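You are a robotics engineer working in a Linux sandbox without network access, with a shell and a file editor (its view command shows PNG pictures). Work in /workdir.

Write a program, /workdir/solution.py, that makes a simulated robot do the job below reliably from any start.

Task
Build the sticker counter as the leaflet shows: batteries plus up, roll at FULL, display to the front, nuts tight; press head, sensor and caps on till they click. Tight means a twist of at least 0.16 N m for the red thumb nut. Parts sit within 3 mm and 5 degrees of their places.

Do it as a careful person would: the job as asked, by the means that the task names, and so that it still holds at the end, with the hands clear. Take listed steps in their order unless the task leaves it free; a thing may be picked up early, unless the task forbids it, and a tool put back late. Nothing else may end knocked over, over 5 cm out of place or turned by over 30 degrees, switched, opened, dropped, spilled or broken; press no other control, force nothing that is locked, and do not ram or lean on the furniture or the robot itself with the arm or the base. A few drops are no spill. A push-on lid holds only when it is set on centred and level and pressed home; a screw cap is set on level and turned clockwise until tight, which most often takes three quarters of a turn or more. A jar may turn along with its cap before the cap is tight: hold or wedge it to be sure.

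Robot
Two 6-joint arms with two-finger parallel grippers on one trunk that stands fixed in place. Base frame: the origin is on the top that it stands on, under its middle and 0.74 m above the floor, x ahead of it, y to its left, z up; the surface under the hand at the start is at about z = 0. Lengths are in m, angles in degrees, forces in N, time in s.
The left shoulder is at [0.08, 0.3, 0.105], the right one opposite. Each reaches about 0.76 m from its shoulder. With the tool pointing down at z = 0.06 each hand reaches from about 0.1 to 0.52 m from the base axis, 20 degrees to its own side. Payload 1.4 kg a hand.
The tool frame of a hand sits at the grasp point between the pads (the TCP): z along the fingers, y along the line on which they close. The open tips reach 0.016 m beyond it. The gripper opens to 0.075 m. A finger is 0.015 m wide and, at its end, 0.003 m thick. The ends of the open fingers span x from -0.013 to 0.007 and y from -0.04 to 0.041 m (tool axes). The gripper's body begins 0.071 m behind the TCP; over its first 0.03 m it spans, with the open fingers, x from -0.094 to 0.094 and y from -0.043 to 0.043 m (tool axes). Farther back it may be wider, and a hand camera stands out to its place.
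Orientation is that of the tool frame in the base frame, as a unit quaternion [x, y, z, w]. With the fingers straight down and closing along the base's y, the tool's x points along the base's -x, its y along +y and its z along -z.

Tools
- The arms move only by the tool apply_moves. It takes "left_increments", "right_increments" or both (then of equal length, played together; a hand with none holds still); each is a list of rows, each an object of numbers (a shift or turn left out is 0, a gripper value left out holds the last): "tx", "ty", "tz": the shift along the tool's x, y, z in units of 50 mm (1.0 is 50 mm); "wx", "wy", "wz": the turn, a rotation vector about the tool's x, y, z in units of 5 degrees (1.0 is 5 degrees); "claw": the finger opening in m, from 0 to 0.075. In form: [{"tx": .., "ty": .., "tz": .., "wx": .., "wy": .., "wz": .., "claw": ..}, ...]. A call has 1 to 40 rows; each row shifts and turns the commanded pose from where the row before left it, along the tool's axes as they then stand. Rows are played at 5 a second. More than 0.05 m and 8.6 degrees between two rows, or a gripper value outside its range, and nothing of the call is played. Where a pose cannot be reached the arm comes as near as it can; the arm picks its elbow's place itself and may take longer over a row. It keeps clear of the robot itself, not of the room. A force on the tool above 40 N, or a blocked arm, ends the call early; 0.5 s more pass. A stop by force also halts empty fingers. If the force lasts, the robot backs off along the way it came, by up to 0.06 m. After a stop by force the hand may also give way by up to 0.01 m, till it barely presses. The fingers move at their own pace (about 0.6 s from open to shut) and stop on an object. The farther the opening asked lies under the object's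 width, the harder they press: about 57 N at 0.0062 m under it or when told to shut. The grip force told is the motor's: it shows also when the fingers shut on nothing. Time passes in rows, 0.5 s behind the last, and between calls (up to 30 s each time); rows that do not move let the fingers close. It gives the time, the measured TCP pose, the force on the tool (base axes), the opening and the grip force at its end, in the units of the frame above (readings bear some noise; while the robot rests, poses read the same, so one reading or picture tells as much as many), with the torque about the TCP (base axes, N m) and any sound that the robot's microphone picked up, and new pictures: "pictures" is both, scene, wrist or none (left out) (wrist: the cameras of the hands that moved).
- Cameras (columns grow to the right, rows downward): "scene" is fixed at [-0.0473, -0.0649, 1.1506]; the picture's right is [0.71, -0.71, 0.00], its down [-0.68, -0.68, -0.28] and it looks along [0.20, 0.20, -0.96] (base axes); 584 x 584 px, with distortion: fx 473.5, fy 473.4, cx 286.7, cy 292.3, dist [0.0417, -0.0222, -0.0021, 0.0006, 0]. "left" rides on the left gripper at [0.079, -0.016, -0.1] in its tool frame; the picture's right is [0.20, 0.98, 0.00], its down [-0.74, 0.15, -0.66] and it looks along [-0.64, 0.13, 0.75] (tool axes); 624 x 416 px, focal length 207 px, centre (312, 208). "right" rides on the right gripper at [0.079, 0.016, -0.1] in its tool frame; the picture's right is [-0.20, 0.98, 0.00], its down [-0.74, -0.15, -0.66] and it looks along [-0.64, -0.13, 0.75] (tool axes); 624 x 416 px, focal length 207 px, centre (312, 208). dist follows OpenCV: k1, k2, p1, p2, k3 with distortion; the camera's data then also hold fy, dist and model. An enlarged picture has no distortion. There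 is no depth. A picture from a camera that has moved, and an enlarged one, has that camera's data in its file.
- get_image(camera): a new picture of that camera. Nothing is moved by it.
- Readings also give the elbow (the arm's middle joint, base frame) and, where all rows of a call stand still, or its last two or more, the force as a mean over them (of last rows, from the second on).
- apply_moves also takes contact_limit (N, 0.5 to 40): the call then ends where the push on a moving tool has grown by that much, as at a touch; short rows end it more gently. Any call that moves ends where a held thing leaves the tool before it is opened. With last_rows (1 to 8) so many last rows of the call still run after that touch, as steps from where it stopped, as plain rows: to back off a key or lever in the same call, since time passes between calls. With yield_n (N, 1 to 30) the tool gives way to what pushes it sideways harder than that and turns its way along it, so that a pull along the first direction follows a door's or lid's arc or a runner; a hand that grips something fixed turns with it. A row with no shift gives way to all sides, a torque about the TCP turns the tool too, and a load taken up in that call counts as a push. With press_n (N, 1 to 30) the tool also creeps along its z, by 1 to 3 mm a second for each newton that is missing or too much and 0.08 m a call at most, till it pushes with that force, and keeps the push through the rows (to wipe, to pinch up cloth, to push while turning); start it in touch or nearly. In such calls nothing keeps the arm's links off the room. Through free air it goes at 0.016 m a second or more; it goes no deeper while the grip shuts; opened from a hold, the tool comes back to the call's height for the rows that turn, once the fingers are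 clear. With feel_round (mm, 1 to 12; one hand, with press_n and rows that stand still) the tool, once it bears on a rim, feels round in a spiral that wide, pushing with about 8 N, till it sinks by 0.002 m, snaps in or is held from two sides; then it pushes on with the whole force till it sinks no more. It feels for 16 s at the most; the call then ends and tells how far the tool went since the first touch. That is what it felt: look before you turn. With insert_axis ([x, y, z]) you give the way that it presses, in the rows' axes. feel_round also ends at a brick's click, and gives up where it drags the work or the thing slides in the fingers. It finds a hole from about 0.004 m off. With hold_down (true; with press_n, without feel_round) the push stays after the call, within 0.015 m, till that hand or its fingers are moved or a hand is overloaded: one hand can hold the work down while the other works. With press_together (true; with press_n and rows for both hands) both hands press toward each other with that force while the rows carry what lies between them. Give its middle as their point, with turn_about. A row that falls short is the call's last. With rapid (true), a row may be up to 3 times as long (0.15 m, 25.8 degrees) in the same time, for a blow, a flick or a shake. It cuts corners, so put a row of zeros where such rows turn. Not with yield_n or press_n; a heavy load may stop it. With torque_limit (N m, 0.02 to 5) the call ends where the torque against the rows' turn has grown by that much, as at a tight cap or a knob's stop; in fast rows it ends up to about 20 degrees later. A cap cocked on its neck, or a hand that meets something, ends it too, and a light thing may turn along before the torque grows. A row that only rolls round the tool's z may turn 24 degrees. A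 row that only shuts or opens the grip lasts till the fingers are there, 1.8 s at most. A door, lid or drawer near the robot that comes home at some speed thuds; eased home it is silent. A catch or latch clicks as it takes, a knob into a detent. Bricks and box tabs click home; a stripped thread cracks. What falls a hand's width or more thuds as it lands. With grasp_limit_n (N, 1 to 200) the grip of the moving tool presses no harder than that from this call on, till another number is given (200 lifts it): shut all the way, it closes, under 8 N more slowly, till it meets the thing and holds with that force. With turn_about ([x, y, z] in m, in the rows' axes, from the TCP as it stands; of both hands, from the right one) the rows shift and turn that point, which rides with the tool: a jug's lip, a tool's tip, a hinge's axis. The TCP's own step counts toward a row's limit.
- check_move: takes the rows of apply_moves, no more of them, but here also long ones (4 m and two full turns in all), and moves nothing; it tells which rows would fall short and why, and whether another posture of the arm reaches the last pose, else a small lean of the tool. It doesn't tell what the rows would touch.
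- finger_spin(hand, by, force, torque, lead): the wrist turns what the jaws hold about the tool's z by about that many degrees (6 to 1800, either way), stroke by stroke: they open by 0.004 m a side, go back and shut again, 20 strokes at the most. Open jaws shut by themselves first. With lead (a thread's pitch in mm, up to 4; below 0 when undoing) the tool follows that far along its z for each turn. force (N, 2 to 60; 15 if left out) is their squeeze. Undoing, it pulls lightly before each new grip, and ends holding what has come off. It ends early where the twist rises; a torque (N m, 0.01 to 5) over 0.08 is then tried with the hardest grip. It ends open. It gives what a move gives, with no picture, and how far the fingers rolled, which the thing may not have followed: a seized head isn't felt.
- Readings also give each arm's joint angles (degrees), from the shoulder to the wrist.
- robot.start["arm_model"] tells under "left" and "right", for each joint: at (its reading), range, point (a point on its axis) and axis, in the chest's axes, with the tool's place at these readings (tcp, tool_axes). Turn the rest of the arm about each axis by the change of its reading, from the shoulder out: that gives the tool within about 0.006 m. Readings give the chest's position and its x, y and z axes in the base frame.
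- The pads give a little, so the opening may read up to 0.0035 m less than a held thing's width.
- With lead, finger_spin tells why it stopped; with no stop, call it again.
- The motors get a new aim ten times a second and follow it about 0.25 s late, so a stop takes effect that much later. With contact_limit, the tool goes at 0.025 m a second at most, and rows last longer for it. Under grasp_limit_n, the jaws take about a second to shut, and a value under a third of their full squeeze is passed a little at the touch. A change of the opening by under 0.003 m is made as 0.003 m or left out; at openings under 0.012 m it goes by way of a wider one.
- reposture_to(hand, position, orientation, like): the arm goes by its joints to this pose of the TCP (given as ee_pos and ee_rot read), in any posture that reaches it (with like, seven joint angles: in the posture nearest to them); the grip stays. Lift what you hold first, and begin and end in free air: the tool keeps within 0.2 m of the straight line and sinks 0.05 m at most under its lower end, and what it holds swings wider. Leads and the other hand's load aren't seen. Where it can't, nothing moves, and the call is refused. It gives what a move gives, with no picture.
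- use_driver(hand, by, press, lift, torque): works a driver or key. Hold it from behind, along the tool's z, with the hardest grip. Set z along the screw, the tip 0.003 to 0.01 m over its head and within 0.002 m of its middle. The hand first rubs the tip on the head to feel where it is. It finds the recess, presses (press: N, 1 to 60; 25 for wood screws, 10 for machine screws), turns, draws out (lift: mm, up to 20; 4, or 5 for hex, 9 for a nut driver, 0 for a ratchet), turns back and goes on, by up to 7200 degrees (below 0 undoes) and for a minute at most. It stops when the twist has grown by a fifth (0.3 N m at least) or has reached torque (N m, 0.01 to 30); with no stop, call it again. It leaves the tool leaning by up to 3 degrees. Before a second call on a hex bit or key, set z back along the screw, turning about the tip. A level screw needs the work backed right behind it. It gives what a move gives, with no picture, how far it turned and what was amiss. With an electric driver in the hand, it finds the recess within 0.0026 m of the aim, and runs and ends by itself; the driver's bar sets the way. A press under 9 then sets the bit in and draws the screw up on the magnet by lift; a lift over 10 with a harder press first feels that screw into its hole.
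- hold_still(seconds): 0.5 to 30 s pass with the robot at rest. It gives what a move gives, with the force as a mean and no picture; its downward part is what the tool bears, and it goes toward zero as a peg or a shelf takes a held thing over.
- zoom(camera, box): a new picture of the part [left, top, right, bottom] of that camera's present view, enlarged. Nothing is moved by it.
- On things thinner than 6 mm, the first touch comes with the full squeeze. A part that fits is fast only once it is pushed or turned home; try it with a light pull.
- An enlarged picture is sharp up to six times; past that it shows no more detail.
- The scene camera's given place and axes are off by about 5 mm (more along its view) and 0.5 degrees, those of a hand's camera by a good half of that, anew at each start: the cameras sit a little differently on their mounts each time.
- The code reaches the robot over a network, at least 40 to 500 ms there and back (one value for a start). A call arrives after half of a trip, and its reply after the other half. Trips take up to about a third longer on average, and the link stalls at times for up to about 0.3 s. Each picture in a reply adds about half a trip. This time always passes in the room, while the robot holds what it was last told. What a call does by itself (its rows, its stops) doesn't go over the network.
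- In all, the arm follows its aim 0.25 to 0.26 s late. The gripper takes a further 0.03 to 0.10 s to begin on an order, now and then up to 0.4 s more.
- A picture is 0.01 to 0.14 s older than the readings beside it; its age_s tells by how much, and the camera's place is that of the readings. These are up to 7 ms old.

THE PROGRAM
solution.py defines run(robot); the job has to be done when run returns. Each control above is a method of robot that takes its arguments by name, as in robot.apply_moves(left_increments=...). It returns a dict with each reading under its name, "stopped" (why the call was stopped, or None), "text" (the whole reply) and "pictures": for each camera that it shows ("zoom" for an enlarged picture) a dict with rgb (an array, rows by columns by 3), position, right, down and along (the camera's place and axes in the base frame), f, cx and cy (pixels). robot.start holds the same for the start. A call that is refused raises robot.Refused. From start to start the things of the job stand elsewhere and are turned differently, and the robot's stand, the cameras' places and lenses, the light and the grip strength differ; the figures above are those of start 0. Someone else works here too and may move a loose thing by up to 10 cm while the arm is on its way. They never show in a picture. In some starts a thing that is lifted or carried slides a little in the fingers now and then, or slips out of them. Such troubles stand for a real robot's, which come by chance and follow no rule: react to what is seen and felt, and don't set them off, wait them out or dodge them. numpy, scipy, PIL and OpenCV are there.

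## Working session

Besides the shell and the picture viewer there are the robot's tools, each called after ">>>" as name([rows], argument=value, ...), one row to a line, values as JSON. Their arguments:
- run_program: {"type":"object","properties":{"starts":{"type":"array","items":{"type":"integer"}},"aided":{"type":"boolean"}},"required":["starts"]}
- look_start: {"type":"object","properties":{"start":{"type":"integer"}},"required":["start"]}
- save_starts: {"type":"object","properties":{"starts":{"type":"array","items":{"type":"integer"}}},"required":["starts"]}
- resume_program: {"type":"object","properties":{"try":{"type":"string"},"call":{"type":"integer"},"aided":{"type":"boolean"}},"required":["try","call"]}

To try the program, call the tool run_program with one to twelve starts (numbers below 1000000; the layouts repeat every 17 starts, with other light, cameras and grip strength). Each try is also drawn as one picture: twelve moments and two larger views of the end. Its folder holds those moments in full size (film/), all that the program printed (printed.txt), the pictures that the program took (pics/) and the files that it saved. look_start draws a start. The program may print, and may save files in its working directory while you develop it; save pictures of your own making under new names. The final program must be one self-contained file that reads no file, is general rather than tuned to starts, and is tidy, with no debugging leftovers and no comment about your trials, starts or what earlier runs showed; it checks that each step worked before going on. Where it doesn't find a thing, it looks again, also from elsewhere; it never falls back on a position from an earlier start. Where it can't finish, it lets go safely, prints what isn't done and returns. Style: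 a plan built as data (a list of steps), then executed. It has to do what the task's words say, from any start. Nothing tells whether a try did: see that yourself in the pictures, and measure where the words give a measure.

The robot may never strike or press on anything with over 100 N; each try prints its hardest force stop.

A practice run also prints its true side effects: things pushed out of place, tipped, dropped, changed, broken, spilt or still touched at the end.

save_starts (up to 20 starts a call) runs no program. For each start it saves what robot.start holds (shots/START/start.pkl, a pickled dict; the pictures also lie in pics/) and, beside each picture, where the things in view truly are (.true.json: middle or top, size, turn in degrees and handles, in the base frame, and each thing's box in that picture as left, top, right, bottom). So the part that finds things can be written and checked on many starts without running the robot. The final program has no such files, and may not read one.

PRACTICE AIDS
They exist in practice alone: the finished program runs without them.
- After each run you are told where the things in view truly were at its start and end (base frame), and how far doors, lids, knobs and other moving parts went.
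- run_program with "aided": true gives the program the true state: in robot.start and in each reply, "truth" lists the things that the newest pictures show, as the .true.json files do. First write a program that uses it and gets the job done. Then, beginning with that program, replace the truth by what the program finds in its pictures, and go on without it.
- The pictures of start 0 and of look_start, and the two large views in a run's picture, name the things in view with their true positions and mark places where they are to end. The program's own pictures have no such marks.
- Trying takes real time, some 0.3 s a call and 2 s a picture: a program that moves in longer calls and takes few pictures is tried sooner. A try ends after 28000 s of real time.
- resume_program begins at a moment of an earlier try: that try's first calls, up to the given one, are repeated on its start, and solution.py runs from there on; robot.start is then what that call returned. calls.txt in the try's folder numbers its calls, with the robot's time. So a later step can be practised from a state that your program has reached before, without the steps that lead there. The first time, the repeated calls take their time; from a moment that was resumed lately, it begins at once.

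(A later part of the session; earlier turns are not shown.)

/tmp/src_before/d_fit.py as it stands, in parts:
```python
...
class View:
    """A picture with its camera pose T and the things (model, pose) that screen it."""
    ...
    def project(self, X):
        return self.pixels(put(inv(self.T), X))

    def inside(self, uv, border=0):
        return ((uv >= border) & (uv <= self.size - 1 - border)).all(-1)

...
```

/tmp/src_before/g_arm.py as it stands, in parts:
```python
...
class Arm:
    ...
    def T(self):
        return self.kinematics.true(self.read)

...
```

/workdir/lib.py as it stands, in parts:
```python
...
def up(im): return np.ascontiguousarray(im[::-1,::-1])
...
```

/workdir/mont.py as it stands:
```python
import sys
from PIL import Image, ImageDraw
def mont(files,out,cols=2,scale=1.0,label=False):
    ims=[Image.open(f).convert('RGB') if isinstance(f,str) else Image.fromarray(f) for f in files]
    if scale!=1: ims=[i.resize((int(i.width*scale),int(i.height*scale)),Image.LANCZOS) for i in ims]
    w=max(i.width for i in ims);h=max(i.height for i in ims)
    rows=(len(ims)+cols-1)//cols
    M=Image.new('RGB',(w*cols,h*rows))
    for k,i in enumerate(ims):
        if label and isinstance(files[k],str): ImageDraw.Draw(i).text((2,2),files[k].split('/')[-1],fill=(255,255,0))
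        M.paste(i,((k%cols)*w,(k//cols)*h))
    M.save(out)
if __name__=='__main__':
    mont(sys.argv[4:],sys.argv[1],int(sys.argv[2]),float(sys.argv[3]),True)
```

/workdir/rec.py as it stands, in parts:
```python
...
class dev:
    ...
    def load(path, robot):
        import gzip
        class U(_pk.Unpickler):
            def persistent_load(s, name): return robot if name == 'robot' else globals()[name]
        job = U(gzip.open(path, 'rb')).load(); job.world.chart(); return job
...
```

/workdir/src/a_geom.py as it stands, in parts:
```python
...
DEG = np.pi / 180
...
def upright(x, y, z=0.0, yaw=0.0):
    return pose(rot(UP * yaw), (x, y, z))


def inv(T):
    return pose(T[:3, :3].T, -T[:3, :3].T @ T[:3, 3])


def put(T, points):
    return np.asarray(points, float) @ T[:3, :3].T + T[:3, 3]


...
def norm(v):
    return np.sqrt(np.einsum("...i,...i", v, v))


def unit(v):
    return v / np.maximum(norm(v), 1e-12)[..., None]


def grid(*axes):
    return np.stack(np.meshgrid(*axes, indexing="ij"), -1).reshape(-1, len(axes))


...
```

>>> run_program(starts=[61,62,63,64,65,66,67,68,69,70,71,72], aided=false)

```text
start 61: the program ran to its end; ended at 1361 s after 746 calls; force stops 0; side effects: none; picture: runs/026_start61/film.png
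truly, at the start (base frame, m): sticker counter base middle [0.335, -0.18, 0.05], turned -90.0 degrees; brass thrust bush middle [0.146, 0.102, 0.006], turned 151.0 degrees; orange reel platter middle [0.298, 0.028, 0.018], turned -172.0 degrees; clear top flange middle [0.149, -0.128, 0.008], turned 142.0 degrees; brass thrust bush middle [0.208, -0.033, 0.006], turned 173.0 degrees; orange reel platter middle [0.465, 0.096, 0.018], turned -127.0 degrees; clear top flange middle [0.446, -0.662, 0.008], turned -166.0 degrees; full sticker roll middle [0.328, 0.264, 0.017], turned 48.0 degrees; empty card core middle [0.117, -0.025, 0.017], turned -82.0 degrees; white guide roller middle [0.353, -0.594, 0.018], turned -19.0 degrees; white guide roller middle [0.376, -0.363, 0.018], turned -73.0 degrees; white guide roller middle [0.075, -0.462, 0.018], turned 127.0 degrees; green battery middle [0.447, -0.159, 0.025], turned -61.0 degrees; green battery middle [0.395, -0.493, 0.025], turned -41.0 degrees; red thumb nut middle [0.477, -0.039, 0.007], turned 154.0 degrees; red thumb nut middle [0.481, -0.095, 0.007], turned 96.0 degrees
truly, at the end (base frame, m): sticker counter base middle [0.335, -0.18, 0.05], turned -90.0 degrees; orange reel platter middle [0.357, -0.265, 0.05], turned 143.0 degrees; clear top flange middle [0.357, -0.095, 0.078], turned 112.0 degrees; orange reel platter middle [0.357, -0.095, 0.05], turned -142.0 degrees; clear top flange middle [0.357, -0.265, 0.078], turned -91.0 degrees; full sticker roll middle [0.358, -0.095, 0.053], turned 4.0 degrees; empty card core middle [0.356, -0.266, 0.053], turned -127.0 degrees; white guide roller middle [0.285, -0.296, 0.052], turned -34.0 degrees; white guide roller middle [0.281, -0.118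, 0.052], turned -44.0 degrees; white guide roller middle [0.281, -0.238, 0.052], turned -143.0 degrees; red thumb nut middle [0.357, -0.095, 0.093], turned -56.0 degrees; red thumb nut middle [0.357, -0.265, 0.093], turned -83.0 degrees; black pin cap middle [0.281, -0.238, 0.076], turned 147.0 degrees; black pin cap middle [0.285, -0.296, 0.076], turned 59.0 degrees; black pin cap middle [0.281, -0.118, 0.076], turned 173.0 degrees; yellow fork sensor middle [0.281, -0.18, 0.047], turned -90.0 degrees
battery 1: done
battery 2: done
sensor: the sensor slipped out of the fingers
sensor: done
head: done
bush 1: done
bush 2: done
platter 1: done
platter 2: done
full roll: done
empty core: done
flange 1: done
flange 2: done
nut 1: done
nut 2: done
roller 1: done
roller 2: done
roller 3: done
cap 1: done
cap 2: done
cap 3: done
The sticker counter is built.

start 62: the program ran to its end; ended at 1440 s after 757 calls; force stops 0; side effects: none; picture: runs/026_start62/film.png
truly, at the start (base frame, m): sticker counter base middle [0.349, -0.181, 0.05], turned -92.0 degrees; brass thrust bush middle [0.111, 0.066, 0.006], turned -168.0 degrees; orange reel platter middle [0.229, 0.33, 0.018], turned -179.0 degrees; clear top flange middle [0.283, -0.392, 0.008], turned 165.0 degrees; brass thrust bush middle [0.254, 0.015, 0.006], turned 57.0 degrees; orange reel platter middle [0.417, 0.088, 0.018], turned -161.0 degrees; clear top flange middle [0.404, -0.395, 0.008], turned -178.0 degrees; full sticker roll middle [0.301, 0.156, 0.017], turned 24.0 degrees; empty card core middle [0.167, -0.035, 0.017], turned 109.0 degrees; white guide roller middle [0.387, -0.684, 0.018], turned 53.0 degrees; white guide roller middle [0.299, -0.601, 0.018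], turned 103.0 degrees; white guide roller middle [0.473, -0.324, 0.018], turned 39.0 degrees; green battery middle [0.485, -0.521, 0.025], turned 18.0 degrees; green battery middle [0.16, -0.544, 0.025], turned 30.0 degrees; red thumb nut middle [0.483, -0.05, 0.007], turned 43.0 degrees; red thumb nut middle [0.473, -0.122, 0.007], turned -158.0 degrees
truly, at the end (base frame, m): sticker counter base middle [0.349, -0.181, 0.05], turned -92.0 degrees; brass thrust bush middle [0.374, -0.097, 0.026], turned 132.0 degrees; orange reel platter middle [0.374, -0.097, 0.05], turned 74.0 degrees; clear top flange middle [0.368, -0.267, 0.078], turned -167.0 degrees; brass thrust bush middle [0.367, -0.267, 0.026], turned -34.0 degrees; orange reel platter middle [0.367, -0.267, 0.05], turned -180.0 degrees; clear top flange middle [0.374, -0.097, 0.078], turned -134.0 degrees; full sticker roll middle [0.374, -0.096, 0.053], turned 6.0 degrees; empty card core middle [0.368, -0.266, 0.053], turned 47.0 degrees; white guide roller middle [0.295, -0.295, 0.052], turned 65.0 degrees; white guide roller middle [0.293, -0.237, 0.052], turned 147.0 degrees; white guide roller middle [0.297, -0.117, 0.052], turned 126.0 degrees; green battery middle [0.391, -0.194, 0.045], turned 42.0 degrees; red thumb nut middle [0.374, -0.097, 0.093], turned -39.0 degrees; red thumb nut middle [0.368, -0.267, 0.093], turned 125.0 degrees; black pin cap middle [0.293, -0.237, 0.076], turned 175.0 degrees
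battery 1: done
battery 2: done
sensor: done
head: done
bush 1: done
bush 2: done
platter 1: done
platter 2: done
full roll: done
empty core: done
flange 1: done
flange 2: done
nut 1: done
nut 2: done
roller 1: done
roller 2: done
roller 3: done
cap 1: done
cap 2: done
cap 3: done
The sticker counter is built.

start 63: the program ran to its end; ended at 1384 s after 742 calls; force stops 0; side effects: none; picture: runs/026_start63/film.png
truly, at the start (base frame, m): sticker counter base middle [0.329, -0.012, 0.05], turned -89.0 degrees; orange reel platter middle [0.215, 0.248, 0.018], turned 96.0 degrees; clear top flange middle [0.048, -0.137, 0.008], turned -76.0 degrees; brass thrust bush middle [0.465, 0.197, 0.006], turned 59.0 degrees; orange reel platter middle [0.229, 0.401, 0.018], turned 18.0 degrees; clear top flange middle [0.399, -0.213, 0.008], turned 177.0 degrees; full sticker roll middle [0.43, 0.402, 0.017], turned -30.0 degrees; empty card core middle [0.43, 0.286, 0.017], turned 101.0 degrees; white guide roller middle [0.217, -0.12, 0.018], turned -33.0 degrees; white guide roller middle [0.498, -0.053, 0.018], turned 162.0 degrees; white guide roller middle [0.479, -0.338, 0.018], turned -80.0 degrees; green battery middle [0.471, -0.233, 0.025], turned 37.0 degrees; green battery middle [0.493, -0.441, 0.025], turned 28.0 degrees; red thumb nut middle [0.469, 0.078, 0.007], turned 23.0 degrees; red thumb nut middle [0.495, 0.006, 0.007], turned 175.0 degrees; black pin cap middle [0.456, -0.436, 0.006], turned 161.0 degrees
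truly, at the end (base frame, m): sticker counter base middle [0.329, -0.012, 0.05], turned -89.0 degrees; orange reel platter middle [0.352, -0.097, 0.05], turned -8.0 degrees; clear top flange middle [0.35, 0.073, 0.078], turned -30.0 degrees; orange reel platter middle [0.351, 0.073, 0.05], turned -61.0 degrees; clear top flange middle [0.352, -0.097, 0.078], turned -152.0 degrees; full sticker roll middle [0.351, 0.073, 0.053], turned -118.0 degrees; empty card core middle [0.352, -0.097, 0.053], turned -2.0 degrees; white guide roller middle [0.276, -0.071, 0.052], turned -120.0 degrees; white guide roller middle [0.275, 0.049, 0.052], turned 164.0 degrees; white guide roller middle [0.281, -0.129, 0.052], turned 26.0 degrees; red thumb nut middle [0.35, 0.073, 0.093], turned 96.0 degrees; red thumb nut middle [0.352, -0.097, 0.093], turned 130.0 degrees; black pin cap middle [0.281, -0.129, 0.076], turned -139.0 degrees; black pin cap middle [0.276, -0.071, 0.076], turned -55.0 degrees; black pin cap middle [0.274, 0.049, 0.076], turned 104.0 degrees; yellow fork sensor middle [0.275, -0.013, 0.047], turned 90.0 degrees
battery 1: done
battery 2: done
sensor: done
head: done
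bush 1: done
bush 2: done
platter 1: done
platter 2: done
full roll: done
empty core: done
flange 1: done
flange 2: done
nut 1: the nut is not where it was
nut 1: done
nut 2: done
roller 1: done
roller 2: done
roller 3: done
cap 1: done
cap 2: done
cap 3: done
The sticker counter is built.

start 64: the program ran to its end; ended at 1385 s after 717 calls; force stops 0; side effects: none; picture: runs/026_start64/film.png
truly, at the start (base frame, m): sticker counter base middle [0.355, 0.126, 0.05], turned -90.0 degrees; brass thrust bush middle [0.301, 0.595, 0.006], turned 154.0 degrees; orange reel platter middle [0.099, 0.502, 0.018], turned 8.0 degrees; clear top flange middle [0.113, 0.029, 0.008], turned -175.0 degrees; brass thrust bush middle [0.238, 0.231, 0.006], turned -43.0 degrees; orange reel platter middle [0.3, 0.372, 0.018], turned -72.0 degrees; clear top flange middle [0.565, -0.161, 0.008], turned 16.0 degrees; full sticker roll middle [0.46, 0.446, 0.017], turned -159.0 degrees; empty card core middle [0.299, 0.513, 0.017], turned -108.0 degrees; white guide roller middle [0.266, -0.045, 0.018], turned -18.0 degrees; white guide roller middle [0.387, -0.056, 0.018], turned 169.0 degrees; white guide roller middle [0.485, -0.147, 0.018], turned -34.0 degrees; green battery middle [0.384, -0.129, 0.025], turned 77.0 degrees; green battery middle [0.472, -0.033, 0.025], turned 65.0 degrees; red thumb nut middle [0.39, 0.387, 0.007], turned 27.0 degrees; red thumb nut middle [0.474, 0.18, 0.007], turned 37.0 degrees
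truly, at the end (base frame, m): sticker counter base middle [0.355, 0.126, 0.05], turned -90.0 degrees; orange reel platter middle [0.377, 0.211, 0.05], turned -83.0 degrees; clear top flange middle [0.377, 0.211, 0.078], turned -113.0 degrees; orange reel platter middle [0.376, 0.041, 0.05], turned -118.0 degrees; clear top flange middle [0.377, 0.041, 0.078], turned 48.0 degrees; full sticker roll middle [0.377, 0.212, 0.053], turned 142.0 degrees; empty card core middle [0.376, 0.042, 0.053], turned 162.0 degrees; white guide roller middle [0.302, 0.189, 0.052], turned -18.0 degrees; white guide roller middle [0.301, 0.069, 0.052], turned -40.0 degrees; white guide roller middle [0.304, 0.01, 0.052], turned 9.0 degrees; red thumb nut middle [0.378, 0.211, 0.093], turned -3.0 degrees; red thumb nut middle [0.377, 0.041, 0.093], turned -82.0 degrees; black pin cap middle [0.304, 0.011, 0.076], turned -4.0 degrees; black pin cap middle [0.301, 0.069, 0.076], turned -178.0 degrees; black pin cap middle [0.302, 0.189, 0.076], turned -128.0 degrees; yellow fork sensor middle [0.301, 0.127, 0.047], turned -90.0 degrees
battery 1: done
battery 2: done
sensor: done
head: done
bush 1: done
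bush 2: done
platter 1: done
platter 2: done
full roll: done
empty core: done
flange 1: the flange is not where it was
flange 1: done
flange 2: done
nut 1: done
nut 2: done
roller 1: done
roller 2: done
roller 3: done
cap 1: done
cap 2: done
cap 3: done
The sticker counter is built.

start 65: the program ran to its end; ended at 1362 s after 739 calls; force stops 0; side effects: none; picture: runs/026_start65/film.png
truly, at the start (base frame, m): sticker counter base middle [0.333, 0.108, 0.05], turned -82.0 degrees; brass thrust bush middle [0.439, 0.465, 0.006], turned 165.0 degrees; orange reel platter middle [0.192, 0.35, 0.018], turned -50.0 degrees; clear top flange middle [0.215, -0.366, 0.008], turned -22.0 degrees; brass thrust bush middle [0.197, 0.475, 0.006], turned -36.0 degrees; orange reel platter middle [0.395, 0.326, 0.018], turned 164.0 degrees; clear top flange middle [0.144, 0.058, 0.008], turned 16.0 degrees; full sticker roll middle [0.371, 0.465, 0.017], turned -85.0 degrees; empty card core middle [0.339, 0.592, 0.017], turned 13.0 degrees; white guide roller middle [0.108, -0.167, 0.018], turned -95.0 degrees; white guide roller middle [0.574, -0.18, 0.018], turned -50.0 degrees; white guide roller middle [0.3, -0.331, 0.018], turned 2.0 degrees; green battery middle [0.404, -0.108, 0.025], turned 15.0 degrees; green battery middle [0.117, -0.074, 0.025], turned -38.0 degrees; red thumb nut middle [0.482, 0.082, 0.007], turned 104.0 degrees; red thumb nut middle [0.471, 0.218, 0.007], turned 2.0 degrees
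truly, at the end (base frame, m): sticker counter base middle [0.333, 0.108, 0.05], turned -83.0 degrees; orange reel platter middle [0.344, 0.195, 0.05], turned -12.0 degrees; clear top flange middle [0.366, 0.026, 0.078], turned -90.0 degrees; orange reel platter middle [0.366, 0.026, 0.05], turned 111.0 degrees; clear top flange middle [0.344, 0.195, 0.078], turned 83.0 degrees; full sticker roll middle [0.345, 0.195, 0.053], turned -108.0 degrees; empty card core middle [0.365, 0.027, 0.053], turned -24.0 degrees; white guide roller middle [0.271, 0.162, 0.052], turned 153.0 degrees; white guide roller middle [0.287, 0.043, 0.052], turned -148.0 degrees; white guide roller middle [0.299, -0.014, 0.052], turned 40.0 degrees; red thumb nut middle [0.366, 0.026, 0.093], turned 157.0 degrees; red thumb nut middle [0.344, 0.195, 0.093], turned 85.0 degrees; black pin cap middle [0.299, -0.014, 0.076], turned 158.0 degrees; black pin cap middle [0.271, 0.162, 0.076], turned 140.0 degrees; black pin cap middle [0.287, 0.043, 0.076], turned 27.0 degrees; yellow fork sensor middle [0.28, 0.101, 0.047], turned 97.0 degrees
battery 1: done
battery 2: done
sensor: done
head: done
bush 1: done
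bush 2: done
platter 1: done
platter 2: done
full roll: done
empty core: done
flange 1: done
flange 2: done
nut 1: done
nut 2: done
roller 1: done
roller 2: done
roller 3: done
cap 1: done
cap 2: done
cap 3: done
The sticker counter is built.

start 66: the program ran to its end; ended at 1244 s after 659 calls; force stops 0; side effects: none; picture: runs/026_start66/film.png
truly, at the start (base frame, m): sticker counter base middle [0.335, -0.18, 0.05], turned -90.0 degrees; brass thrust bush middle [0.296, 0.274, 0.006], turned -75.0 degrees; orange reel platter middle [0.277, 0.166, 0.018], turned -68.0 degrees; clear top flange middle [0.285, -0.387, 0.008], turned -70.0 degrees; brass thrust bush middle [0.171, 0.079, 0.006], turned 45.0 degrees; orange reel platter middle [0.16, -0.056, 0.018], turned -40.0 degrees; clear top flange middle [0.398, -0.397, 0.008], turned 180.0 degrees; full sticker roll middle [0.431, 0.016, 0.017], turned -153.0 degrees; empty card core middle [0.519, 0.111, 0.017], turned -26.0 degrees; white guide roller middle [0.369, -0.657, 0.018], turned -138.0 degrees; white guide roller middle [0.221, -0.597, 0.018], turned 72.0 degrees; white guide roller middle [0.214, -0.156, 0.018], turned 149.0 degrees; green battery middle [0.465, -0.198, 0.025], turned -23.0 degrees; green battery middle [0.305, -0.613, 0.025], turned -140.0 degrees; red thumb nut middle [0.487, -0.057, 0.007], turned -159.0 degrees; red thumb nut middle [0.331, 0.006, 0.007], turned 159.0 degrees
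truly, at the end (base frame, m): sticker counter base middle [0.335, -0.18, 0.05], turned -90.0 degrees; brass thrust bush middle [0.357, -0.095, 0.026], turned 1.0 degrees; orange reel platter middle [0.357, -0.095, 0.05], turned 112.0 degrees; clear top flange middle [0.357, -0.095, 0.078], turned -10.0 degrees; brass thrust bush middle [0.357, -0.264, 0.026], turned -16.0 degrees; orange reel platter middle [0.357, -0.265, 0.05], turned -100.0 degrees; clear top flange middle [0.357, -0.265, 0.078], turned -150.0 degrees; full sticker roll middle [0.358, -0.096, 0.053], turned 131.0 degrees; empty card core middle [0.356, -0.265, 0.053], turned -117.0 degrees; white guide roller middle [0.285, -0.296, 0.052], turned 133.0 degrees; white guide roller middle [0.281, -0.238, 0.052], turned 161.0 degrees; white guide roller middle [0.281, -0.118, 0.052], turned 74.0 degrees; red thumb nut middle [0.357, -0.265, 0.093], turned 156.0 degrees; red thumb nut middle [0.357, -0.095, 0.093], turned 6.0 degrees; black pin cap middle [0.281, -0.238, 0.076], turned 56.0 degrees; black pin cap middle [0.285, -0.296, 0.076], turned -80.0 degrees
battery 1: done
battery 2: done
sensor: done
head: done
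bush 1: done
bush 2: done
platter 1: done
platter 2: done
full roll: done
empty core: done
flange 1: done
flange 2: done
nut 1: done
nut 2: done
roller 1: done
roller 2: done
roller 3: done
cap 1: done
cap 2: done
cap 3: done
The sticker counter is built.

start 67: the program ran to its end; ended at 1575 s after 784 calls; force stops 0; side effects: none; picture: runs/026_start67/film.png
truly, at the start (base frame, m): sticker counter base middle [0.275, 0.004, 0.05], turned 2.0 degrees; brass thrust bush middle [0.32, 0.358, 0.006], turned -112.0 degrees; orange reel platter middle [0.336, 0.168, 0.018], turned 84.0 degrees; clear top flange middle [0.523, -0.335, 0.008], turned -114.0 degrees; brass thrust bush middle [0.227, 0.337, 0.006], turned 97.0 degrees; orange reel platter middle [0.419, 0.302, 0.018], turned -153.0 degrees; clear top flange middle [0.409, -0.166, 0.008], turned -100.0 degrees; full sticker roll middle [0.399, 0.418, 0.017], turned -122.0 degrees; empty card core middle [0.137, 0.191, 0.017], turned -23.0 degrees; white guide roller middle [0.409, -0.426, 0.018], turned -140.0 degrees; white guide roller middle [0.233, -0.366, 0.018], turned 131.0 degrees; white guide roller middle [0.284, -0.402, 0.018], turned 177.0 degrees; green battery middle [0.294, -0.232, 0.025], turned -135.0 degrees; green battery middle [0.261, -0.445, 0.025], turned 50.0 degrees; red thumb nut middle [0.478, 0.182, 0.007], turned 177.0 degrees; red thumb nut middle [0.502, -0.006, 0.007], turned -160.0 degrees
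truly, at the end (base frame, m): sticker counter base middle [0.275, 0.004, 0.05], turned 2.0 degrees; orange reel platter middle [0.189, 0.023, 0.05], turned 43.0 degrees; clear top flange middle [0.359, 0.029, 0.078], turned 144.0 degrees; orange reel platter middle [0.359, 0.029, 0.05], turned 165.0 degrees; clear top flange middle [0.189, 0.023, 0.078], turned -82.0 degrees; full sticker roll middle [0.189, 0.023, 0.053], turned 150.0 degrees; empty card core middle [0.359, 0.029, 0.053], turned 84.0 degrees; white guide roller middle [0.392, -0.042, 0.052], turned 176.0 degrees; white guide roller middle [0.214, -0.052, 0.052], turned -173.0 degrees; white guide roller middle [0.334, -0.048, 0.052], turned 38.0 degrees; red thumb nut middle [0.189, 0.023, 0.093], turned -151.0 degrees; red thumb nut middle [0.359, 0.029, 0.093], turned 127.0 degrees; black pin cap middle [0.392, -0.042, 0.076], turned -156.0 degrees; black pin cap middle [0.214, -0.052, 0.076], turned 98.0 degrees; black pin cap middle [0.334, -0.048, 0.076], turned -100.0 degrees; yellow fork sensor middle [0.276, -0.05, 0.047], turned 2.0 degrees
battery 1: done
battery 2: done
sensor: done
head: done
bush 1: done
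bush 2: done
platter 1: done
platter 2: done
full roll: done
empty core: done
flange 1: done
flange 2: done
nut 1: done
nut 2: done
roller 1: done
roller 2: the roller slipped out of the fingers
roller 2: done
roller 3: done
cap 1: done
cap 2: done
cap 3: done
The sticker counter is built.

start 68: the program ran to its end; ended at 1427 s after 726 calls; force stops 0; side effects: none; picture: runs/026_start68/film.png
truly, at the start (base frame, m): sticker counter base middle [0.335, 0.12, 0.05], turned -90.0 degrees; brass thrust bush middle [0.496, 0.342, 0.006], turned 122.0 degrees; orange reel platter middle [0.211, 0.354, 0.018], turned 152.0 degrees; clear top flange middle [0.143, -0.033, 0.008], turned -82.0 degrees; brass thrust bush middle [0.125, 0.504, 0.006], turned -61.0 degrees; orange reel platter middle [0.162, 0.14, 0.018], turned 57.0 degrees; clear top flange middle [0.422, -0.355, 0.008], turned 110.0 degrees; full sticker roll middle [0.414, 0.369, 0.017], turned 142.0 degrees; empty card core middle [0.313, 0.314, 0.017], turned -179.0 degrees; white guide roller middle [0.49, -0.158, 0.018], turned 141.0 degrees; white guide roller middle [0.398, -0.116, 0.018], turned 159.0 degrees; white guide roller middle [0.474, 0.012, 0.018], turned -135.0 degrees; green battery middle [0.334, -0.259, 0.025], turned -14.0 degrees; green battery middle [0.497, -0.091, 0.025], turned 116.0 degrees; red thumb nut middle [0.449, 0.221, 0.007], turned -154.0 degrees; red thumb nut middle [0.46, 0.141, 0.007], turned 175.0 degrees
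truly, at the end (base frame, m): sticker counter base middle [0.335, 0.12, 0.05], turned -90.0 degrees; orange reel platter middle [0.357, 0.205, 0.05], turned 166.0 degrees; clear top flange middle [0.357, 0.205, 0.078], turned 23.0 degrees; orange reel platter middle [0.357, 0.035, 0.05], turned 58.0 degrees; clear top flange middle [0.357, 0.035, 0.078], turned 5.0 degrees; full sticker roll middle [0.357, 0.205, 0.053], turned 127.0 degrees; empty card core middle [0.357, 0.036, 0.053], turned 120.0 degrees; white guide roller middle [0.285, 0.004, 0.052], turned -143.0 degrees; white guide roller middle [0.281, 0.062, 0.052], turned -170.0 degrees; white guide roller middle [0.281, 0.182, 0.052], turned 45.0 degrees; red thumb nut middle [0.357, 0.205, 0.093], turned -139.0 degrees; red thumb nut middle [0.357, 0.035, 0.093], turned -141.0 degrees; black pin cap middle [0.281, 0.182, 0.076], turned -59.0 degrees; black pin cap middle [0.281, 0.062, 0.076], turned 163.0 degrees; black pin cap middle [0.285, 0.004, 0.076], turned 137.0 degrees; yellow fork sensor middle [0.281, 0.12, 0.047], turned 90.0 degrees
battery 1: done
battery 2: done
sensor: done
head: done
bush 1: done
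bush 2: done
platter 1: done
platter 2: done
full roll: done
empty core: done
flange 1: done
flange 2: done
nut 1: done
nut 2: done
roller 1: done
roller 2: done
roller 3: done
cap 1: done
cap 2: done
cap 3: done
The sticker counter is built.

start 69: the program ran to its end; ended at 1503 s after 739 calls; force stops 0; side effects: none; picture: runs/026_start69/film.png
truly, at the start (base frame, m): sticker counter base middle [0.344, 0.127, 0.05], turned -89.0 degrees; orange reel platter middle [0.302, 0.469, 0.018], turned 22.0 degrees; clear top flange middle [0.191, -0.028, 0.008], turned -24.0 degrees; brass thrust bush middle [0.089, 0.576, 0.006], turned 150.0 degrees; orange reel platter middle [0.292, 0.34, 0.018], turned 166.0 degrees; clear top flange middle [0.387, -0.101, 0.008], turned 169.0 degrees; full sticker roll middle [0.435, 0.487, 0.017], turned -32.0 degrees; empty card core middle [0.147, 0.418, 0.017], turned -91.0 degrees; white guide roller middle [0.218, 0.128, 0.018], turned 70.0 degrees; white guide roller middle [0.467, -0.097, 0.018], turned -28.0 degrees; white guide roller middle [0.148, -0.128, 0.018], turned -87.0 degrees; green battery middle [0.615, -0.138, 0.025], turned 146.0 degrees; green battery middle [0.111, -0.118, 0.025], turned 136.0 degrees; red thumb nut middle [0.465, 0.107, 0.007], turned -46.0 degrees; red thumb nut middle [0.46, 0.209, 0.007], turned -167.0 degrees; black pin cap middle [0.396, -0.305, 0.006], turned -28.0 degrees
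truly, at the end (base frame, m): sticker counter base middle [0.344, 0.127, 0.05], turned -89.0 degrees; orange reel platter middle [0.365, 0.212, 0.05], turned -22.0 degrees; clear top flange middle [0.365, 0.212, 0.078], turned 23.0 degrees; orange reel platter middle [0.368, 0.042, 0.05], turned 108.0 degrees; clear top flange middle [0.368, 0.042, 0.078], turned -86.0 degrees; full sticker roll middle [0.366, 0.211, 0.053], turned -116.0 degrees; empty card core middle [0.368, 0.042, 0.053], turned -90.0 degrees; white guide roller middle [0.29, 0.188, 0.052], turned 102.0 degrees; white guide roller middle [0.291, 0.068, 0.052], turned 18.0 degrees; white guide roller middle [0.296, 0.01, 0.052], turned -128.0 degrees; red thumb nut middle [0.368, 0.042, 0.093], turned -89.0 degrees; red thumb nut middle [0.365, 0.212, 0.093], turned 179.0 degrees; black pin cap middle [0.291, 0.068, 0.076], turned 33.0 degrees; black pin cap middle [0.296, 0.01, 0.076], turned -129.0 degrees; black pin cap middle [0.289, 0.188, 0.076], turned 57.0 degrees; yellow fork sensor middle [0.29, 0.126, 0.047], turned -89.0 degrees
battery 1: done
battery 2: done
sensor: done
head: done
bush 1: done
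bush 2: done
platter 1: done
platter 2: done
full roll: done
empty core: done
flange 1: done
flange 2: done
nut 1: done
nut 2: done
roller 1: done
roller 2: done
roller 3: done
cap 1: done
cap 2: done
cap 3: done
The sticker counter is built.

start 70: the program ran to its end; ended at 1652 s after 831 calls; force stops 0; side effects: none; picture: runs/026_start70/film.png
truly, at the start (base frame, m): sticker counter base middle [0.292, 0.076, 0.05], turned 0.0 degrees; brass thrust bush middle [0.099, 0.407, 0.006], turned -25.0 degrees; orange reel platter middle [0.251, 0.306, 0.018], turned 40.0 degrees; clear top flange middle [0.245, -0.338, 0.008], turned -138.0 degrees; brass thrust bush middle [0.2, 0.44, 0.006], turned 45.0 degrees; orange reel platter middle [0.376, 0.234, 0.018], turned -92.0 degrees; clear top flange middle [0.433, -0.098, 0.008], turned -179.0 degrees; full sticker roll middle [0.487, 0.432, 0.017], turned 20.0 degrees; empty card core middle [0.288, 0.468, 0.017], turned -153.0 degrees; white guide roller middle [0.563, -0.156, 0.018], turned -7.0 degrees; white guide roller middle [0.465, -0.274, 0.018], turned -41.0 degrees; white guide roller middle [0.502, -0.158, 0.018], turned -69.0 degrees; green battery middle [0.347, -0.133, 0.025], turned 88.0 degrees; green battery middle [0.488, -0.217, 0.025], turned -151.0 degrees; red thumb nut middle [0.387, 0.374, 0.007], turned 7.0 degrees; red thumb nut middle [0.484, 0.189, 0.007], turned 45.0 degrees
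truly, at the end (base frame, m): sticker counter base middle [0.292, 0.076, 0.05], turned 0.0 degrees; orange reel platter middle [0.208, 0.099, 0.05], turned -6.0 degrees; clear top flange middle [0.207, 0.099, 0.078], turned -169.0 degrees; orange reel platter middle [0.377, 0.098, 0.05], turned -103.0 degrees; clear top flange middle [0.377, 0.098, 0.078], turned -61.0 degrees; full sticker roll middle [0.208, 0.099, 0.053], turned -174.0 degrees; empty card core middle [0.377, 0.098, 0.053], turned 146.0 degrees; white guide roller middle [0.407, 0.025, 0.052], turned 142.0 degrees; white guide roller middle [0.35, 0.022, 0.052], turned 22.0 degrees; white guide roller middle [0.23, 0.023, 0.052], turned -111.0 degrees; red thumb nut middle [0.207, 0.099, 0.093], turned -53.0 degrees; red thumb nut middle [0.377, 0.097, 0.093], turned 50.0 degrees; black pin cap middle [0.23, 0.023, 0.076], turned 127.0 degrees; black pin cap middle [0.408, 0.025, 0.076], turned 162.0 degrees; black pin cap middle [0.35, 0.022, 0.076], turned -120.0 degrees; yellow fork sensor middle [0.292, 0.022, 0.047], turned 0.0 degrees
battery 1: done
battery 2: done
sensor: done
head: the head slipped out of the fingers
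head: done
bush 1: the bush slipped out of the fingers
bush 1: done
bush 2: done
platter 1: done
platter 2: the platter slipped out of the fingers
platter 2: done
full roll: done
empty core: done
flange 1: done
flange 2: done
nut 1: done
nut 2: done
roller 1: the roller slipped out of the fingers
roller 1: done
roller 2: done
roller 3: done
cap 1: done
cap 2: done
cap 3: the cap is not where it was
cap 3: done
The sticker counter is built.

start 71: the program ran to its end; ended at 1578 s after 757 calls; force stops 0; side effects: none; picture: runs/026_start71/film.png
truly, at the start (base frame, m): sticker counter base middle [0.335, 0.12, 0.05], turned -90.0 degrees; brass thrust bush middle [0.157, 0.252, 0.006], turned -165.0 degrees; orange reel platter middle [0.277, 0.502, 0.018], turned 143.0 degrees; clear top flange middle [0.192, -0.297, 0.008], turned 90.0 degrees; brass thrust bush middle [0.18, 0.439, 0.006], turned 34.0 degrees; orange reel platter middle [0.461, 0.341, 0.018], turned 179.0 degrees; clear top flange middle [0.47, -0.085, 0.008], turned -102.0 degrees; full sticker roll middle [0.4, 0.432, 0.017], turned 180.0 degrees; empty card core middle [0.338, 0.364, 0.017], turned -18.0 degrees; white guide roller middle [0.333, -0.114, 0.018], turned 69.0 degrees; white guide roller middle [0.129, -0.001, 0.018], turned -159.0 degrees; white guide roller middle [0.371, -0.285, 0.018], turned -37.0 degrees; green battery middle [0.376, -0.109, 0.025], turned 146.0 degrees; green battery middle [0.583, -0.138, 0.025], turned -105.0 degrees; red thumb nut middle [0.495, 0.23, 0.007], turned 171.0 degrees; red thumb nut middle [0.486, 0.097, 0.007], turned -100.0 degrees
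truly, at the end (base frame, m): sticker counter base middle [0.335, 0.12, 0.05], turned -90.0 degrees; orange reel platter middle [0.357, 0.205, 0.05], turned 114.0 degrees; clear top flange middle [0.357, 0.035, 0.078], turned -90.0 degrees; orange reel platter middle [0.357, 0.035, 0.05], turned 134.0 degrees; clear top flange middle [0.357, 0.205, 0.078], turned 4.0 degrees; full sticker roll middle [0.356, 0.205, 0.053], turned -180.0 degrees; empty card core middle [0.356, 0.035, 0.053], turned -78.0 degrees; white guide roller middle [0.281, 0.062, 0.052], turned 99.0 degrees; white guide roller middle [0.281, 0.182, 0.052], turned -144.0 degrees; white guide roller middle [0.285, 0.004, 0.052], turned -7.0 degrees; red thumb nut middle [0.357, 0.205, 0.093], turned 145.0 degrees; red thumb nut middle [0.357, 0.035, 0.093], turned -55.0 degrees; black pin cap middle [0.285, 0.004, 0.076], turned 95.0 degrees; black pin cap middle [0.281, 0.182, 0.076], turned 103.0 degrees; black pin cap middle [0.281, 0.062, 0.076], turned -15.0 degrees; yellow fork sensor middle [0.281, 0.12, 0.047], turned -90.0 degrees
battery 1: done
battery 2: done
sensor: done
head: done
bush 1: done
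bush 2: the bush slipped out of the fingers
bush 2: the bush slipped out of the fingers
bush 2: done
platter 1: done
platter 2: done
full roll: done
empty core: done
flange 1: done
flange 2: done
nut 1: done
nut 2: done
roller 1: done
roller 2: done
roller 3: done
cap 1: done
cap 2: done
cap 3: done
The sticker counter is built.

start 72: the program ran to its end; ended at 1682 s after 725 calls; force stops 0; side effects: none; picture: runs/026_start72/film.png
truly, at the start (base frame, m): sticker counter base middle [0.337, 0.01, 0.05], turned -93.0 degrees; brass thrust bush middle [0.288, 0.282, 0.006], turned 93.0 degrees; orange reel platter middle [0.178, 0.376, 0.018], turned -117.0 degrees; clear top flange middle [0.162, -0.041, 0.008], turned 7.0 degrees; orange reel platter middle [0.376, 0.248, 0.018], turned -173.0 degrees; clear top flange middle [0.393, -0.196, 0.008], turned -178.0 degrees; full sticker roll middle [0.521, 0.331, 0.017], turned 0.0 degrees; empty card core middle [0.394, 0.393, 0.017], turned 25.0 degrees; white guide roller middle [0.295, -0.345, 0.018], turned 112.0 degrees; white guide roller middle [0.428, -0.41, 0.018], turned -129.0 degrees; white guide roller middle [0.194, -0.119, 0.018], turned 176.0 degrees; green battery middle [0.233, -0.443, 0.025], turned -86.0 degrees; green battery middle [0.317, -0.202, 0.025], turned 165.0 degrees; red thumb nut middle [0.473, 0.187, 0.007], turned -113.0 degrees; red thumb nut middle [0.479, 0.1, 0.007], turned 91.0 degrees; black pin cap middle [0.528, -0.276, 0.006], turned -77.0 degrees
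truly, at the end (base frame, m): sticker counter base middle [0.337, 0.01, 0.05], turned -93.0 degrees; orange reel platter middle [0.364, 0.093, 0.05], turned -105.0 degrees; clear top flange middle [0.364, 0.094, 0.078], turned 47.0 degrees; orange reel platter middle [0.354, -0.076, 0.05], turned 153.0 degrees; clear top flange middle [0.354, -0.076, 0.078], turned -152.0 degrees; full sticker roll middle [0.364, 0.093, 0.053], turned -48.0 degrees; empty card core middle [0.354, -0.075, 0.053], turned -38.0 degrees; white guide roller middle [0.28, -0.045, 0.052], turned -11.0 degrees; white guide roller middle [0.28, -0.103, 0.052], turned -11.0 degrees; white guide roller middle [0.286, 0.075, 0.052], turned -84.0 degrees; red thumb nut middle [0.363, 0.093, 0.093], turned -57.0 degrees; red thumb nut middle [0.354, -0.076, 0.093], turned 118.0 degrees; black pin cap middle [0.28, -0.103, 0.076], turned 11.0 degrees; black pin cap middle [0.279, -0.045, 0.076], turned 37.0 degrees; yellow fork sensor middle [0.283, 0.013, 0.047], turned -93.0 degrees; counter head middle [0.378, 0.008, 0.051], turned -93.0 degrees
battery 1: done
battery 2: done
sensor: done
head: done
bush 1: done
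bush 2: done
platter 1: done
platter 2: done
full roll: done
empty core: done
flange 1: done
flange 2: done
nut 1: done
nut 2: done
roller 1: done
roller 2: done
roller 3: done
cap 1: done
cap 2: done
cap 3: done
The sticker counter is built.
```

```bash
cd /workdir; cp solution.py old/solution_026.py; ls runs/026_start61 runs/026_start61/film; ls runs/026_start61/pics | tail -4; tail -5 runs/026_start61/calls.txt | cut -c1-200; cat disp.py; cat chk.py
```

```text
runs/026_start61:
calls.txt
film
film.png
pics
printed.txt
solution.py

runs/026_start61/film:
00_0s.png
01_35s.png
02_109s.png
03_139s.png
04_203s.png
05_332s.png
06_465s.png
07_643s.png
08_885s.png
09_1042s.png
10_1223s.png
11_1361s.png
781_zoom.json
781_zoom.png
795_zoom.json
795_zoom.png
742 1358.0 s apply_moves
743 1358.8 s apply_moves
744 1359.9 s apply_moves
745 1360.7 s apply_moves
746 1361.5 s apply_moves
import sys
from lib import *
ims=[]
for d in sorted(glob.glob('runs/%s_start*'%sys.argv[1]),key=lambda d:int(d.split('start')[1])):
    job=state(d+'/state20.pkl');st,log=load(d,False);B=job.world.base.T;P=put(B,[0,.0265,.068]);first=state(d+'/state04.pkl').calls
    best=(0,None)
    for a in job.arms: a.take(st)
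    A={a.side:a for a in job.arms}
    for i,(n,kw,r) in enumerate(log):
        if isinstance(r,str): continue
        if 'left_ee_pos' in r:
            for a in job.arms: a.take(r)
        if n in('zoom','get_image') and i>first:
            a=A[kw['camera']];p=list(r['pictures'].values())[0];v=View(dict(p,rgb=np.zeros((416,624,3))));v.read=a.read;v.T=a.kinematics.camera(v);v.screens=[(hand_screen(a.width),inv(a.kinematics.mount))]
            e=put(inv(B),v.T[:3,3])-[0,.0265,.068];m=-unit(e)[1]*v.f/norm(e)
            if m>best[0] and v.shows(put(B,grid([-.03,.03],[.0265],[.05,.08]))).all(): best=(m,p['file'],v)
    v=best[2];u=v.project(P);r=int(.075*v.f/norm(v.T[:3,3]-P))
    im=up(cv2.resize(cv2.getRectSubPix(rd(best[1]),(2*r,2*r),(float(u[0]),float(u[1]))),(300,300)));cv2.putText(im,d.split('start')[1],(3,18),0,.6,(255,255,0),2);ims.append(im)
ims+=[0*ims[0]]*(-len(ims)%6)
cv2.imwrite('v/a.png',np.vstack([np.hstack(ims[k:k+6]) for k in range(0,len(ims),6)])[...,::-1])
import sys,re,collections
from dev import *
for d in sorted(glob.glob('runs/%s_start*'%sys.argv[1]),key=lambda d:int(d.split('start')[1])):
    st,log=pickle.load(open(d+'/rec.pkl','rb'));out=[];H=collections.Counter();fm=0
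    for i,(n,kw,r) in enumerate(log):
        if isinstance(r,str): out.append('%d %s'%(i+1,r[:60]));continue
        t=r.get('text','')
        for m in re.findall(r'[^.\n]*(?:leant|lean|rests on|blocked|fell short|falls short)[^.\n]*',t): out.append('%d %s'%(i+1,m[:110]))
        if r.get('heard'): H[r['heard'][:28]]+=1
        for s in('left','right'):
            if s+'_ft_force' in r and 'press_n' not in kw:
                f=np.linalg.norm(r[s+'_ft_force'])
                if f>fm: fm,at=f,i+1
    print(d[5:],'Fmax %.0f at %d'%(fm,at),dict(H),*out,sep='\n    ' if out else ' ')
```

View /workdir/runs/026_start70/film.png

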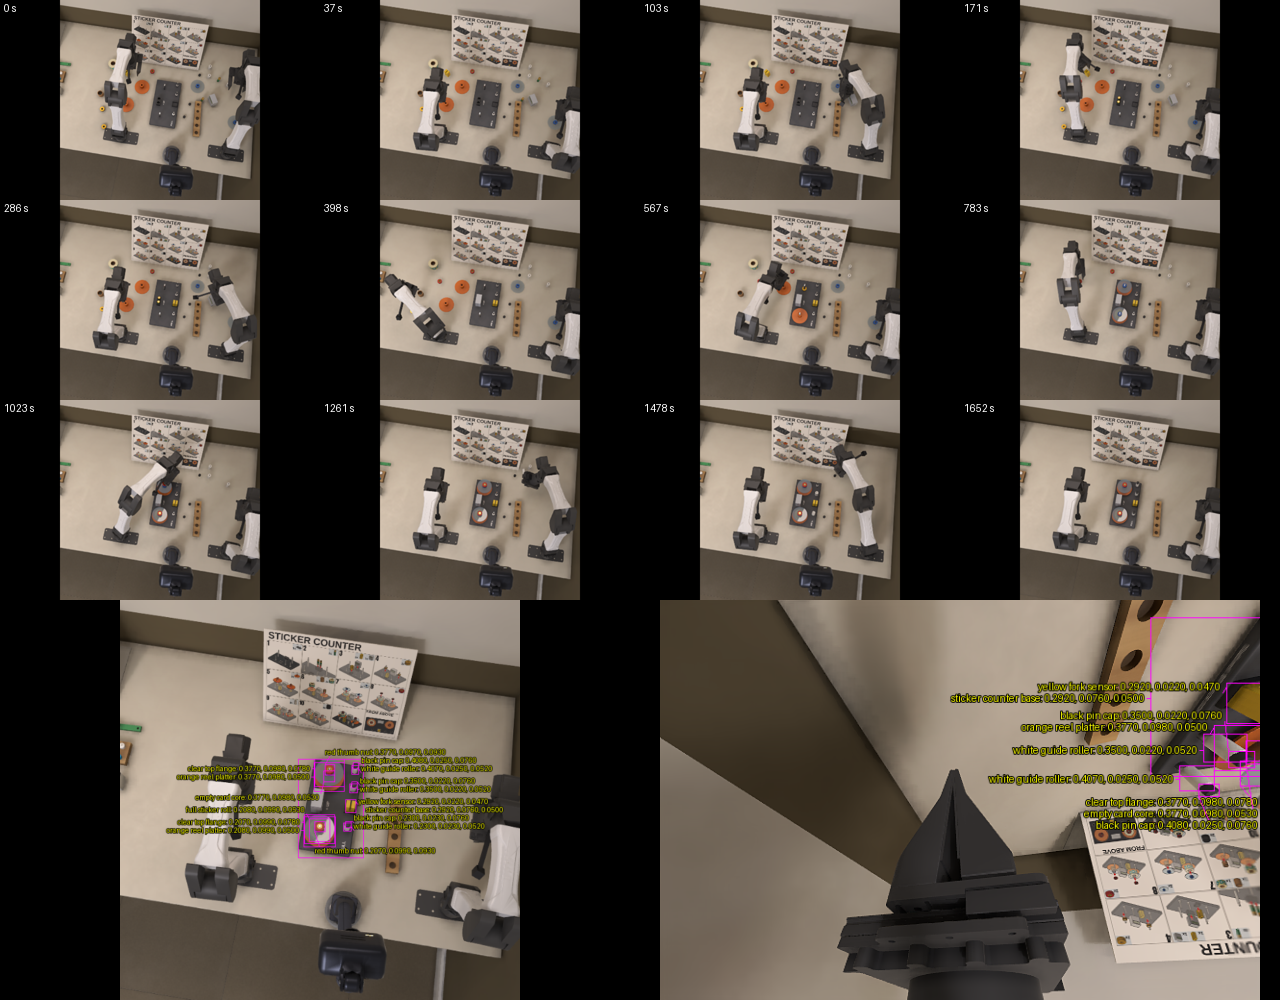

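```bash
cd /workdir; cat runs/026_start61/pics/795_zoom.json | head -c 600; ls runs/026_start61/pics | wc -l; cat > disp2.py <<'E'
# best picture of the head's front, from a tidy run: disp2.py RUN start:x,y,deg ...
import sys,json
from lib import *
ims=[]
for spec in sys.argv[2:]:
    s,b=spec.split(':');x,y,deg=map(float,b.split(','));B=upright(x,y,0,deg*DEG);d='runs/%s_start%s'%(sys.argv[1],s)
    P=put(B,[0,.0265,.068]);files=sorted(glob.glob(d+'/pics/*.json'),key=lambda f:int(f.split('/')[-1].split('_')[0]));best=(0,None)
    for f in files[int(.4*len(files)):]:
        j=json.load(open(f));j=j.get('camera',j) if isinstance(j.get('camera'),dict) else j
        if 'position' not in j: continue
        v=View(dict(j,rgb=np.zeros((416,624,3))));e=put(inv(B),v.T[:3,3])-[0,.0265,.068];m=-unit(e)[1]*min(v.f,500)/norm(e)
        uv=v.project(put(B,grid([-.04,.04],[.0265],[.05,.09])))
        if m>best[0] and v.inside(uv,15).all() and (uv[:,1]<250).all() and put(inv(v.T),P)[2]>.05: best=(m,f[:-5]+'.png',v)
    v=best[2];u=v.project(P);r=int(.085*v.f/norm(v.T[:3,3]-P))
    im=up(cv2.resize(cv2.getRectSubPix(cv2.imread(best[1]),(2*r,2*r),(float(u[0]),float(u[1]))),(300,300)));cv2.putText(im,s,(3,18),0,.6,(0,255,255),2);ims.append(im)
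ims+=[0*ims[0]]*(-len(ims)%6)
cv2.imwrite('v/a.png',np.vstack([np.hstack(ims[k:k+6]) for k in range(0,len(ims),6)]))
E
python3 disp2.py 026 61:.335,-.18,-90 62:.349,-.181,-92 63:.329,-.012,-89 64:.355,.126,-90 65:.333,.108,-83 66:.335,-.18,-90 67:.275,.004,2 68:.335,.12,-90 69:.344,.127,-89 70:.292,.076,0 71:.335,.12,-90 72:.337,.01,-93
```

```text
{"position": [0.2, -0.2842, 0.2164], "right": [0.1415, 0.9899, -0.0107], "down": [0.6988, -0.0922, 0.7094], "along": [0.7012, -0.1078, -0.7048], "f": 1208.3, "cx": 314.9, "cy": 496.7, "age_s": 0.097}356
```

View /workdir/v/a.png

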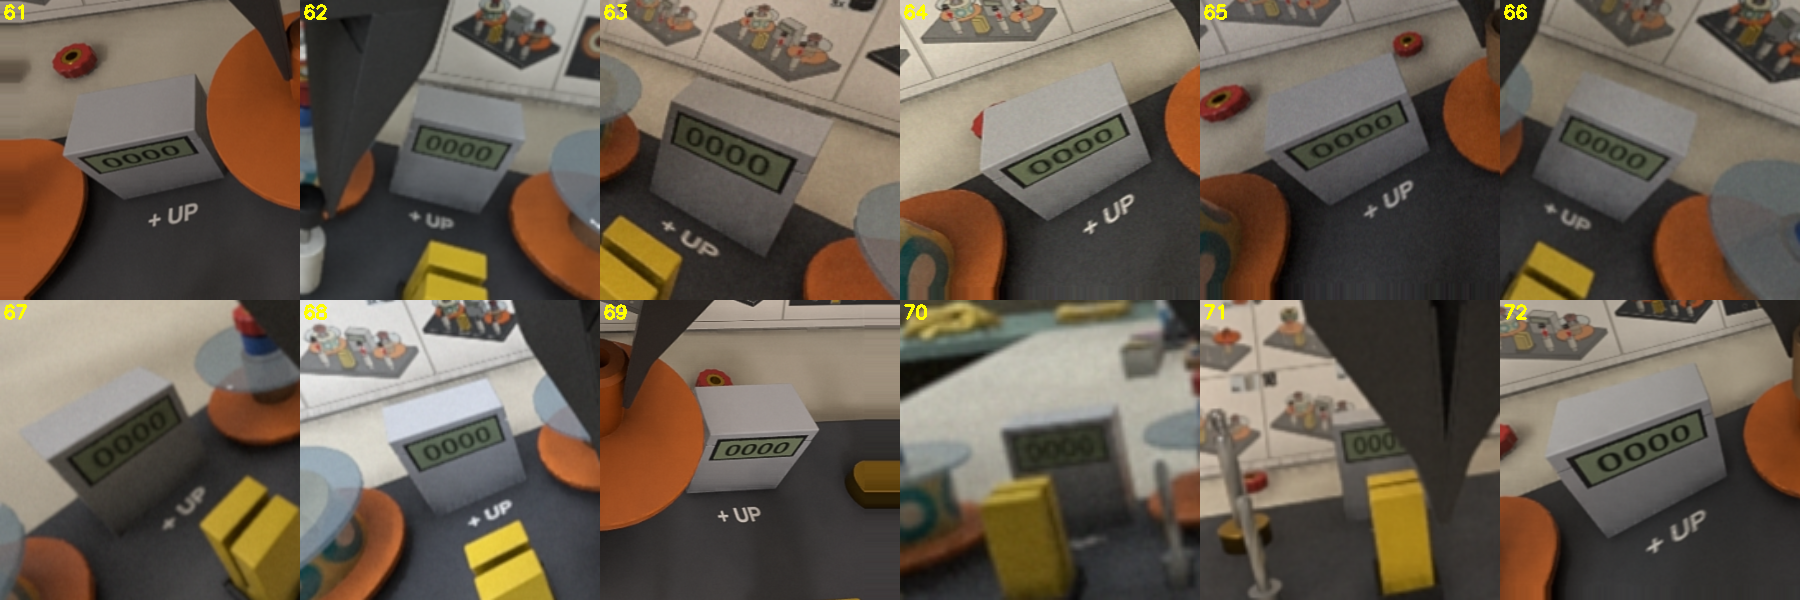

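```bash
cd /workdir; cat > bat2.py <<'E'
# batteries in the holder, and the last cap, from a tidy run
import sys,json
from lib import *
ims=[];ends=[]
for spec in sys.argv[2:]:
    s,b=spec.split(':');x,y,deg=map(float,b.split(','));B=upright(x,y,0,deg*DEG);d='runs/%s_start%s'%(sys.argv[1],s)
    P=put(B,[0,.042,.062]);files=sorted(glob.glob(d+'/pics/*.json'),key=lambda f:int(f.split('/')[-1].split('_')[0]));best=(0,None)
    for f in files[:int(.45*len(files))]:
        j=json.load(open(f))
        if 'position' not in j or j['f']<300: continue
        v=View(dict(j,rgb=np.zeros((416,624,3))));uv=v.project(put(B,grid([-.012,.012],[.042],[.05,.07])))
        if not v.inside(uv,0).all(): continue
        im=cv2.imread(f[:-5]+'.png');r=int(.045*v.f/norm(v.T[:3,3]-P));u=v.project(P)
        im=cv2.resize(cv2.getRectSubPix(im,(2*r,2*r),(float(u[0]),float(u[1]))),(200,200));c=np.float32(im)+5
        m=((c[...,1]/c[...,2]>1.25)|(c[...,2]/c[...,0]>1.6)&(c[...,2]/c[...,1]<1.35))[40:160,40:160].mean()
        if m>best[0]: best=(m,up(im))
    im=best[1] if best[0] else np.zeros((200,200,3),np.uint8);cv2.putText(im,s,(3,18),0,.6,(0,255,255),2);ims.append(im)
    ends.append(up(cv2.resize(cv2.imread(files[-1][:-5]+'.png')[:,104:520],(200,200))))
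ims+=[0*ims[0]]*(-len(ims)%6);ends+=[0*ims[0]]*(-len(ends)%6);ims+=ends
cv2.imwrite('v/a.png',np.vstack([np.hstack(ims[k:k+6]) for k in range(0,len(ims),6)]))
E
python3 bat2.py 026 61:.335,-.18,-90 62:.349,-.181,-92 63:.329,-.012,-89 64:.355,.126,-90 65:.333,.108,-83 66:.335,-.18,-90 67:.275,.004,2 68:.335,.12,-90 69:.344,.127,-89 70:.292,.076,0 71:.335,.12,-90 72:.337,.01,-93
```

```text
(no output)
```

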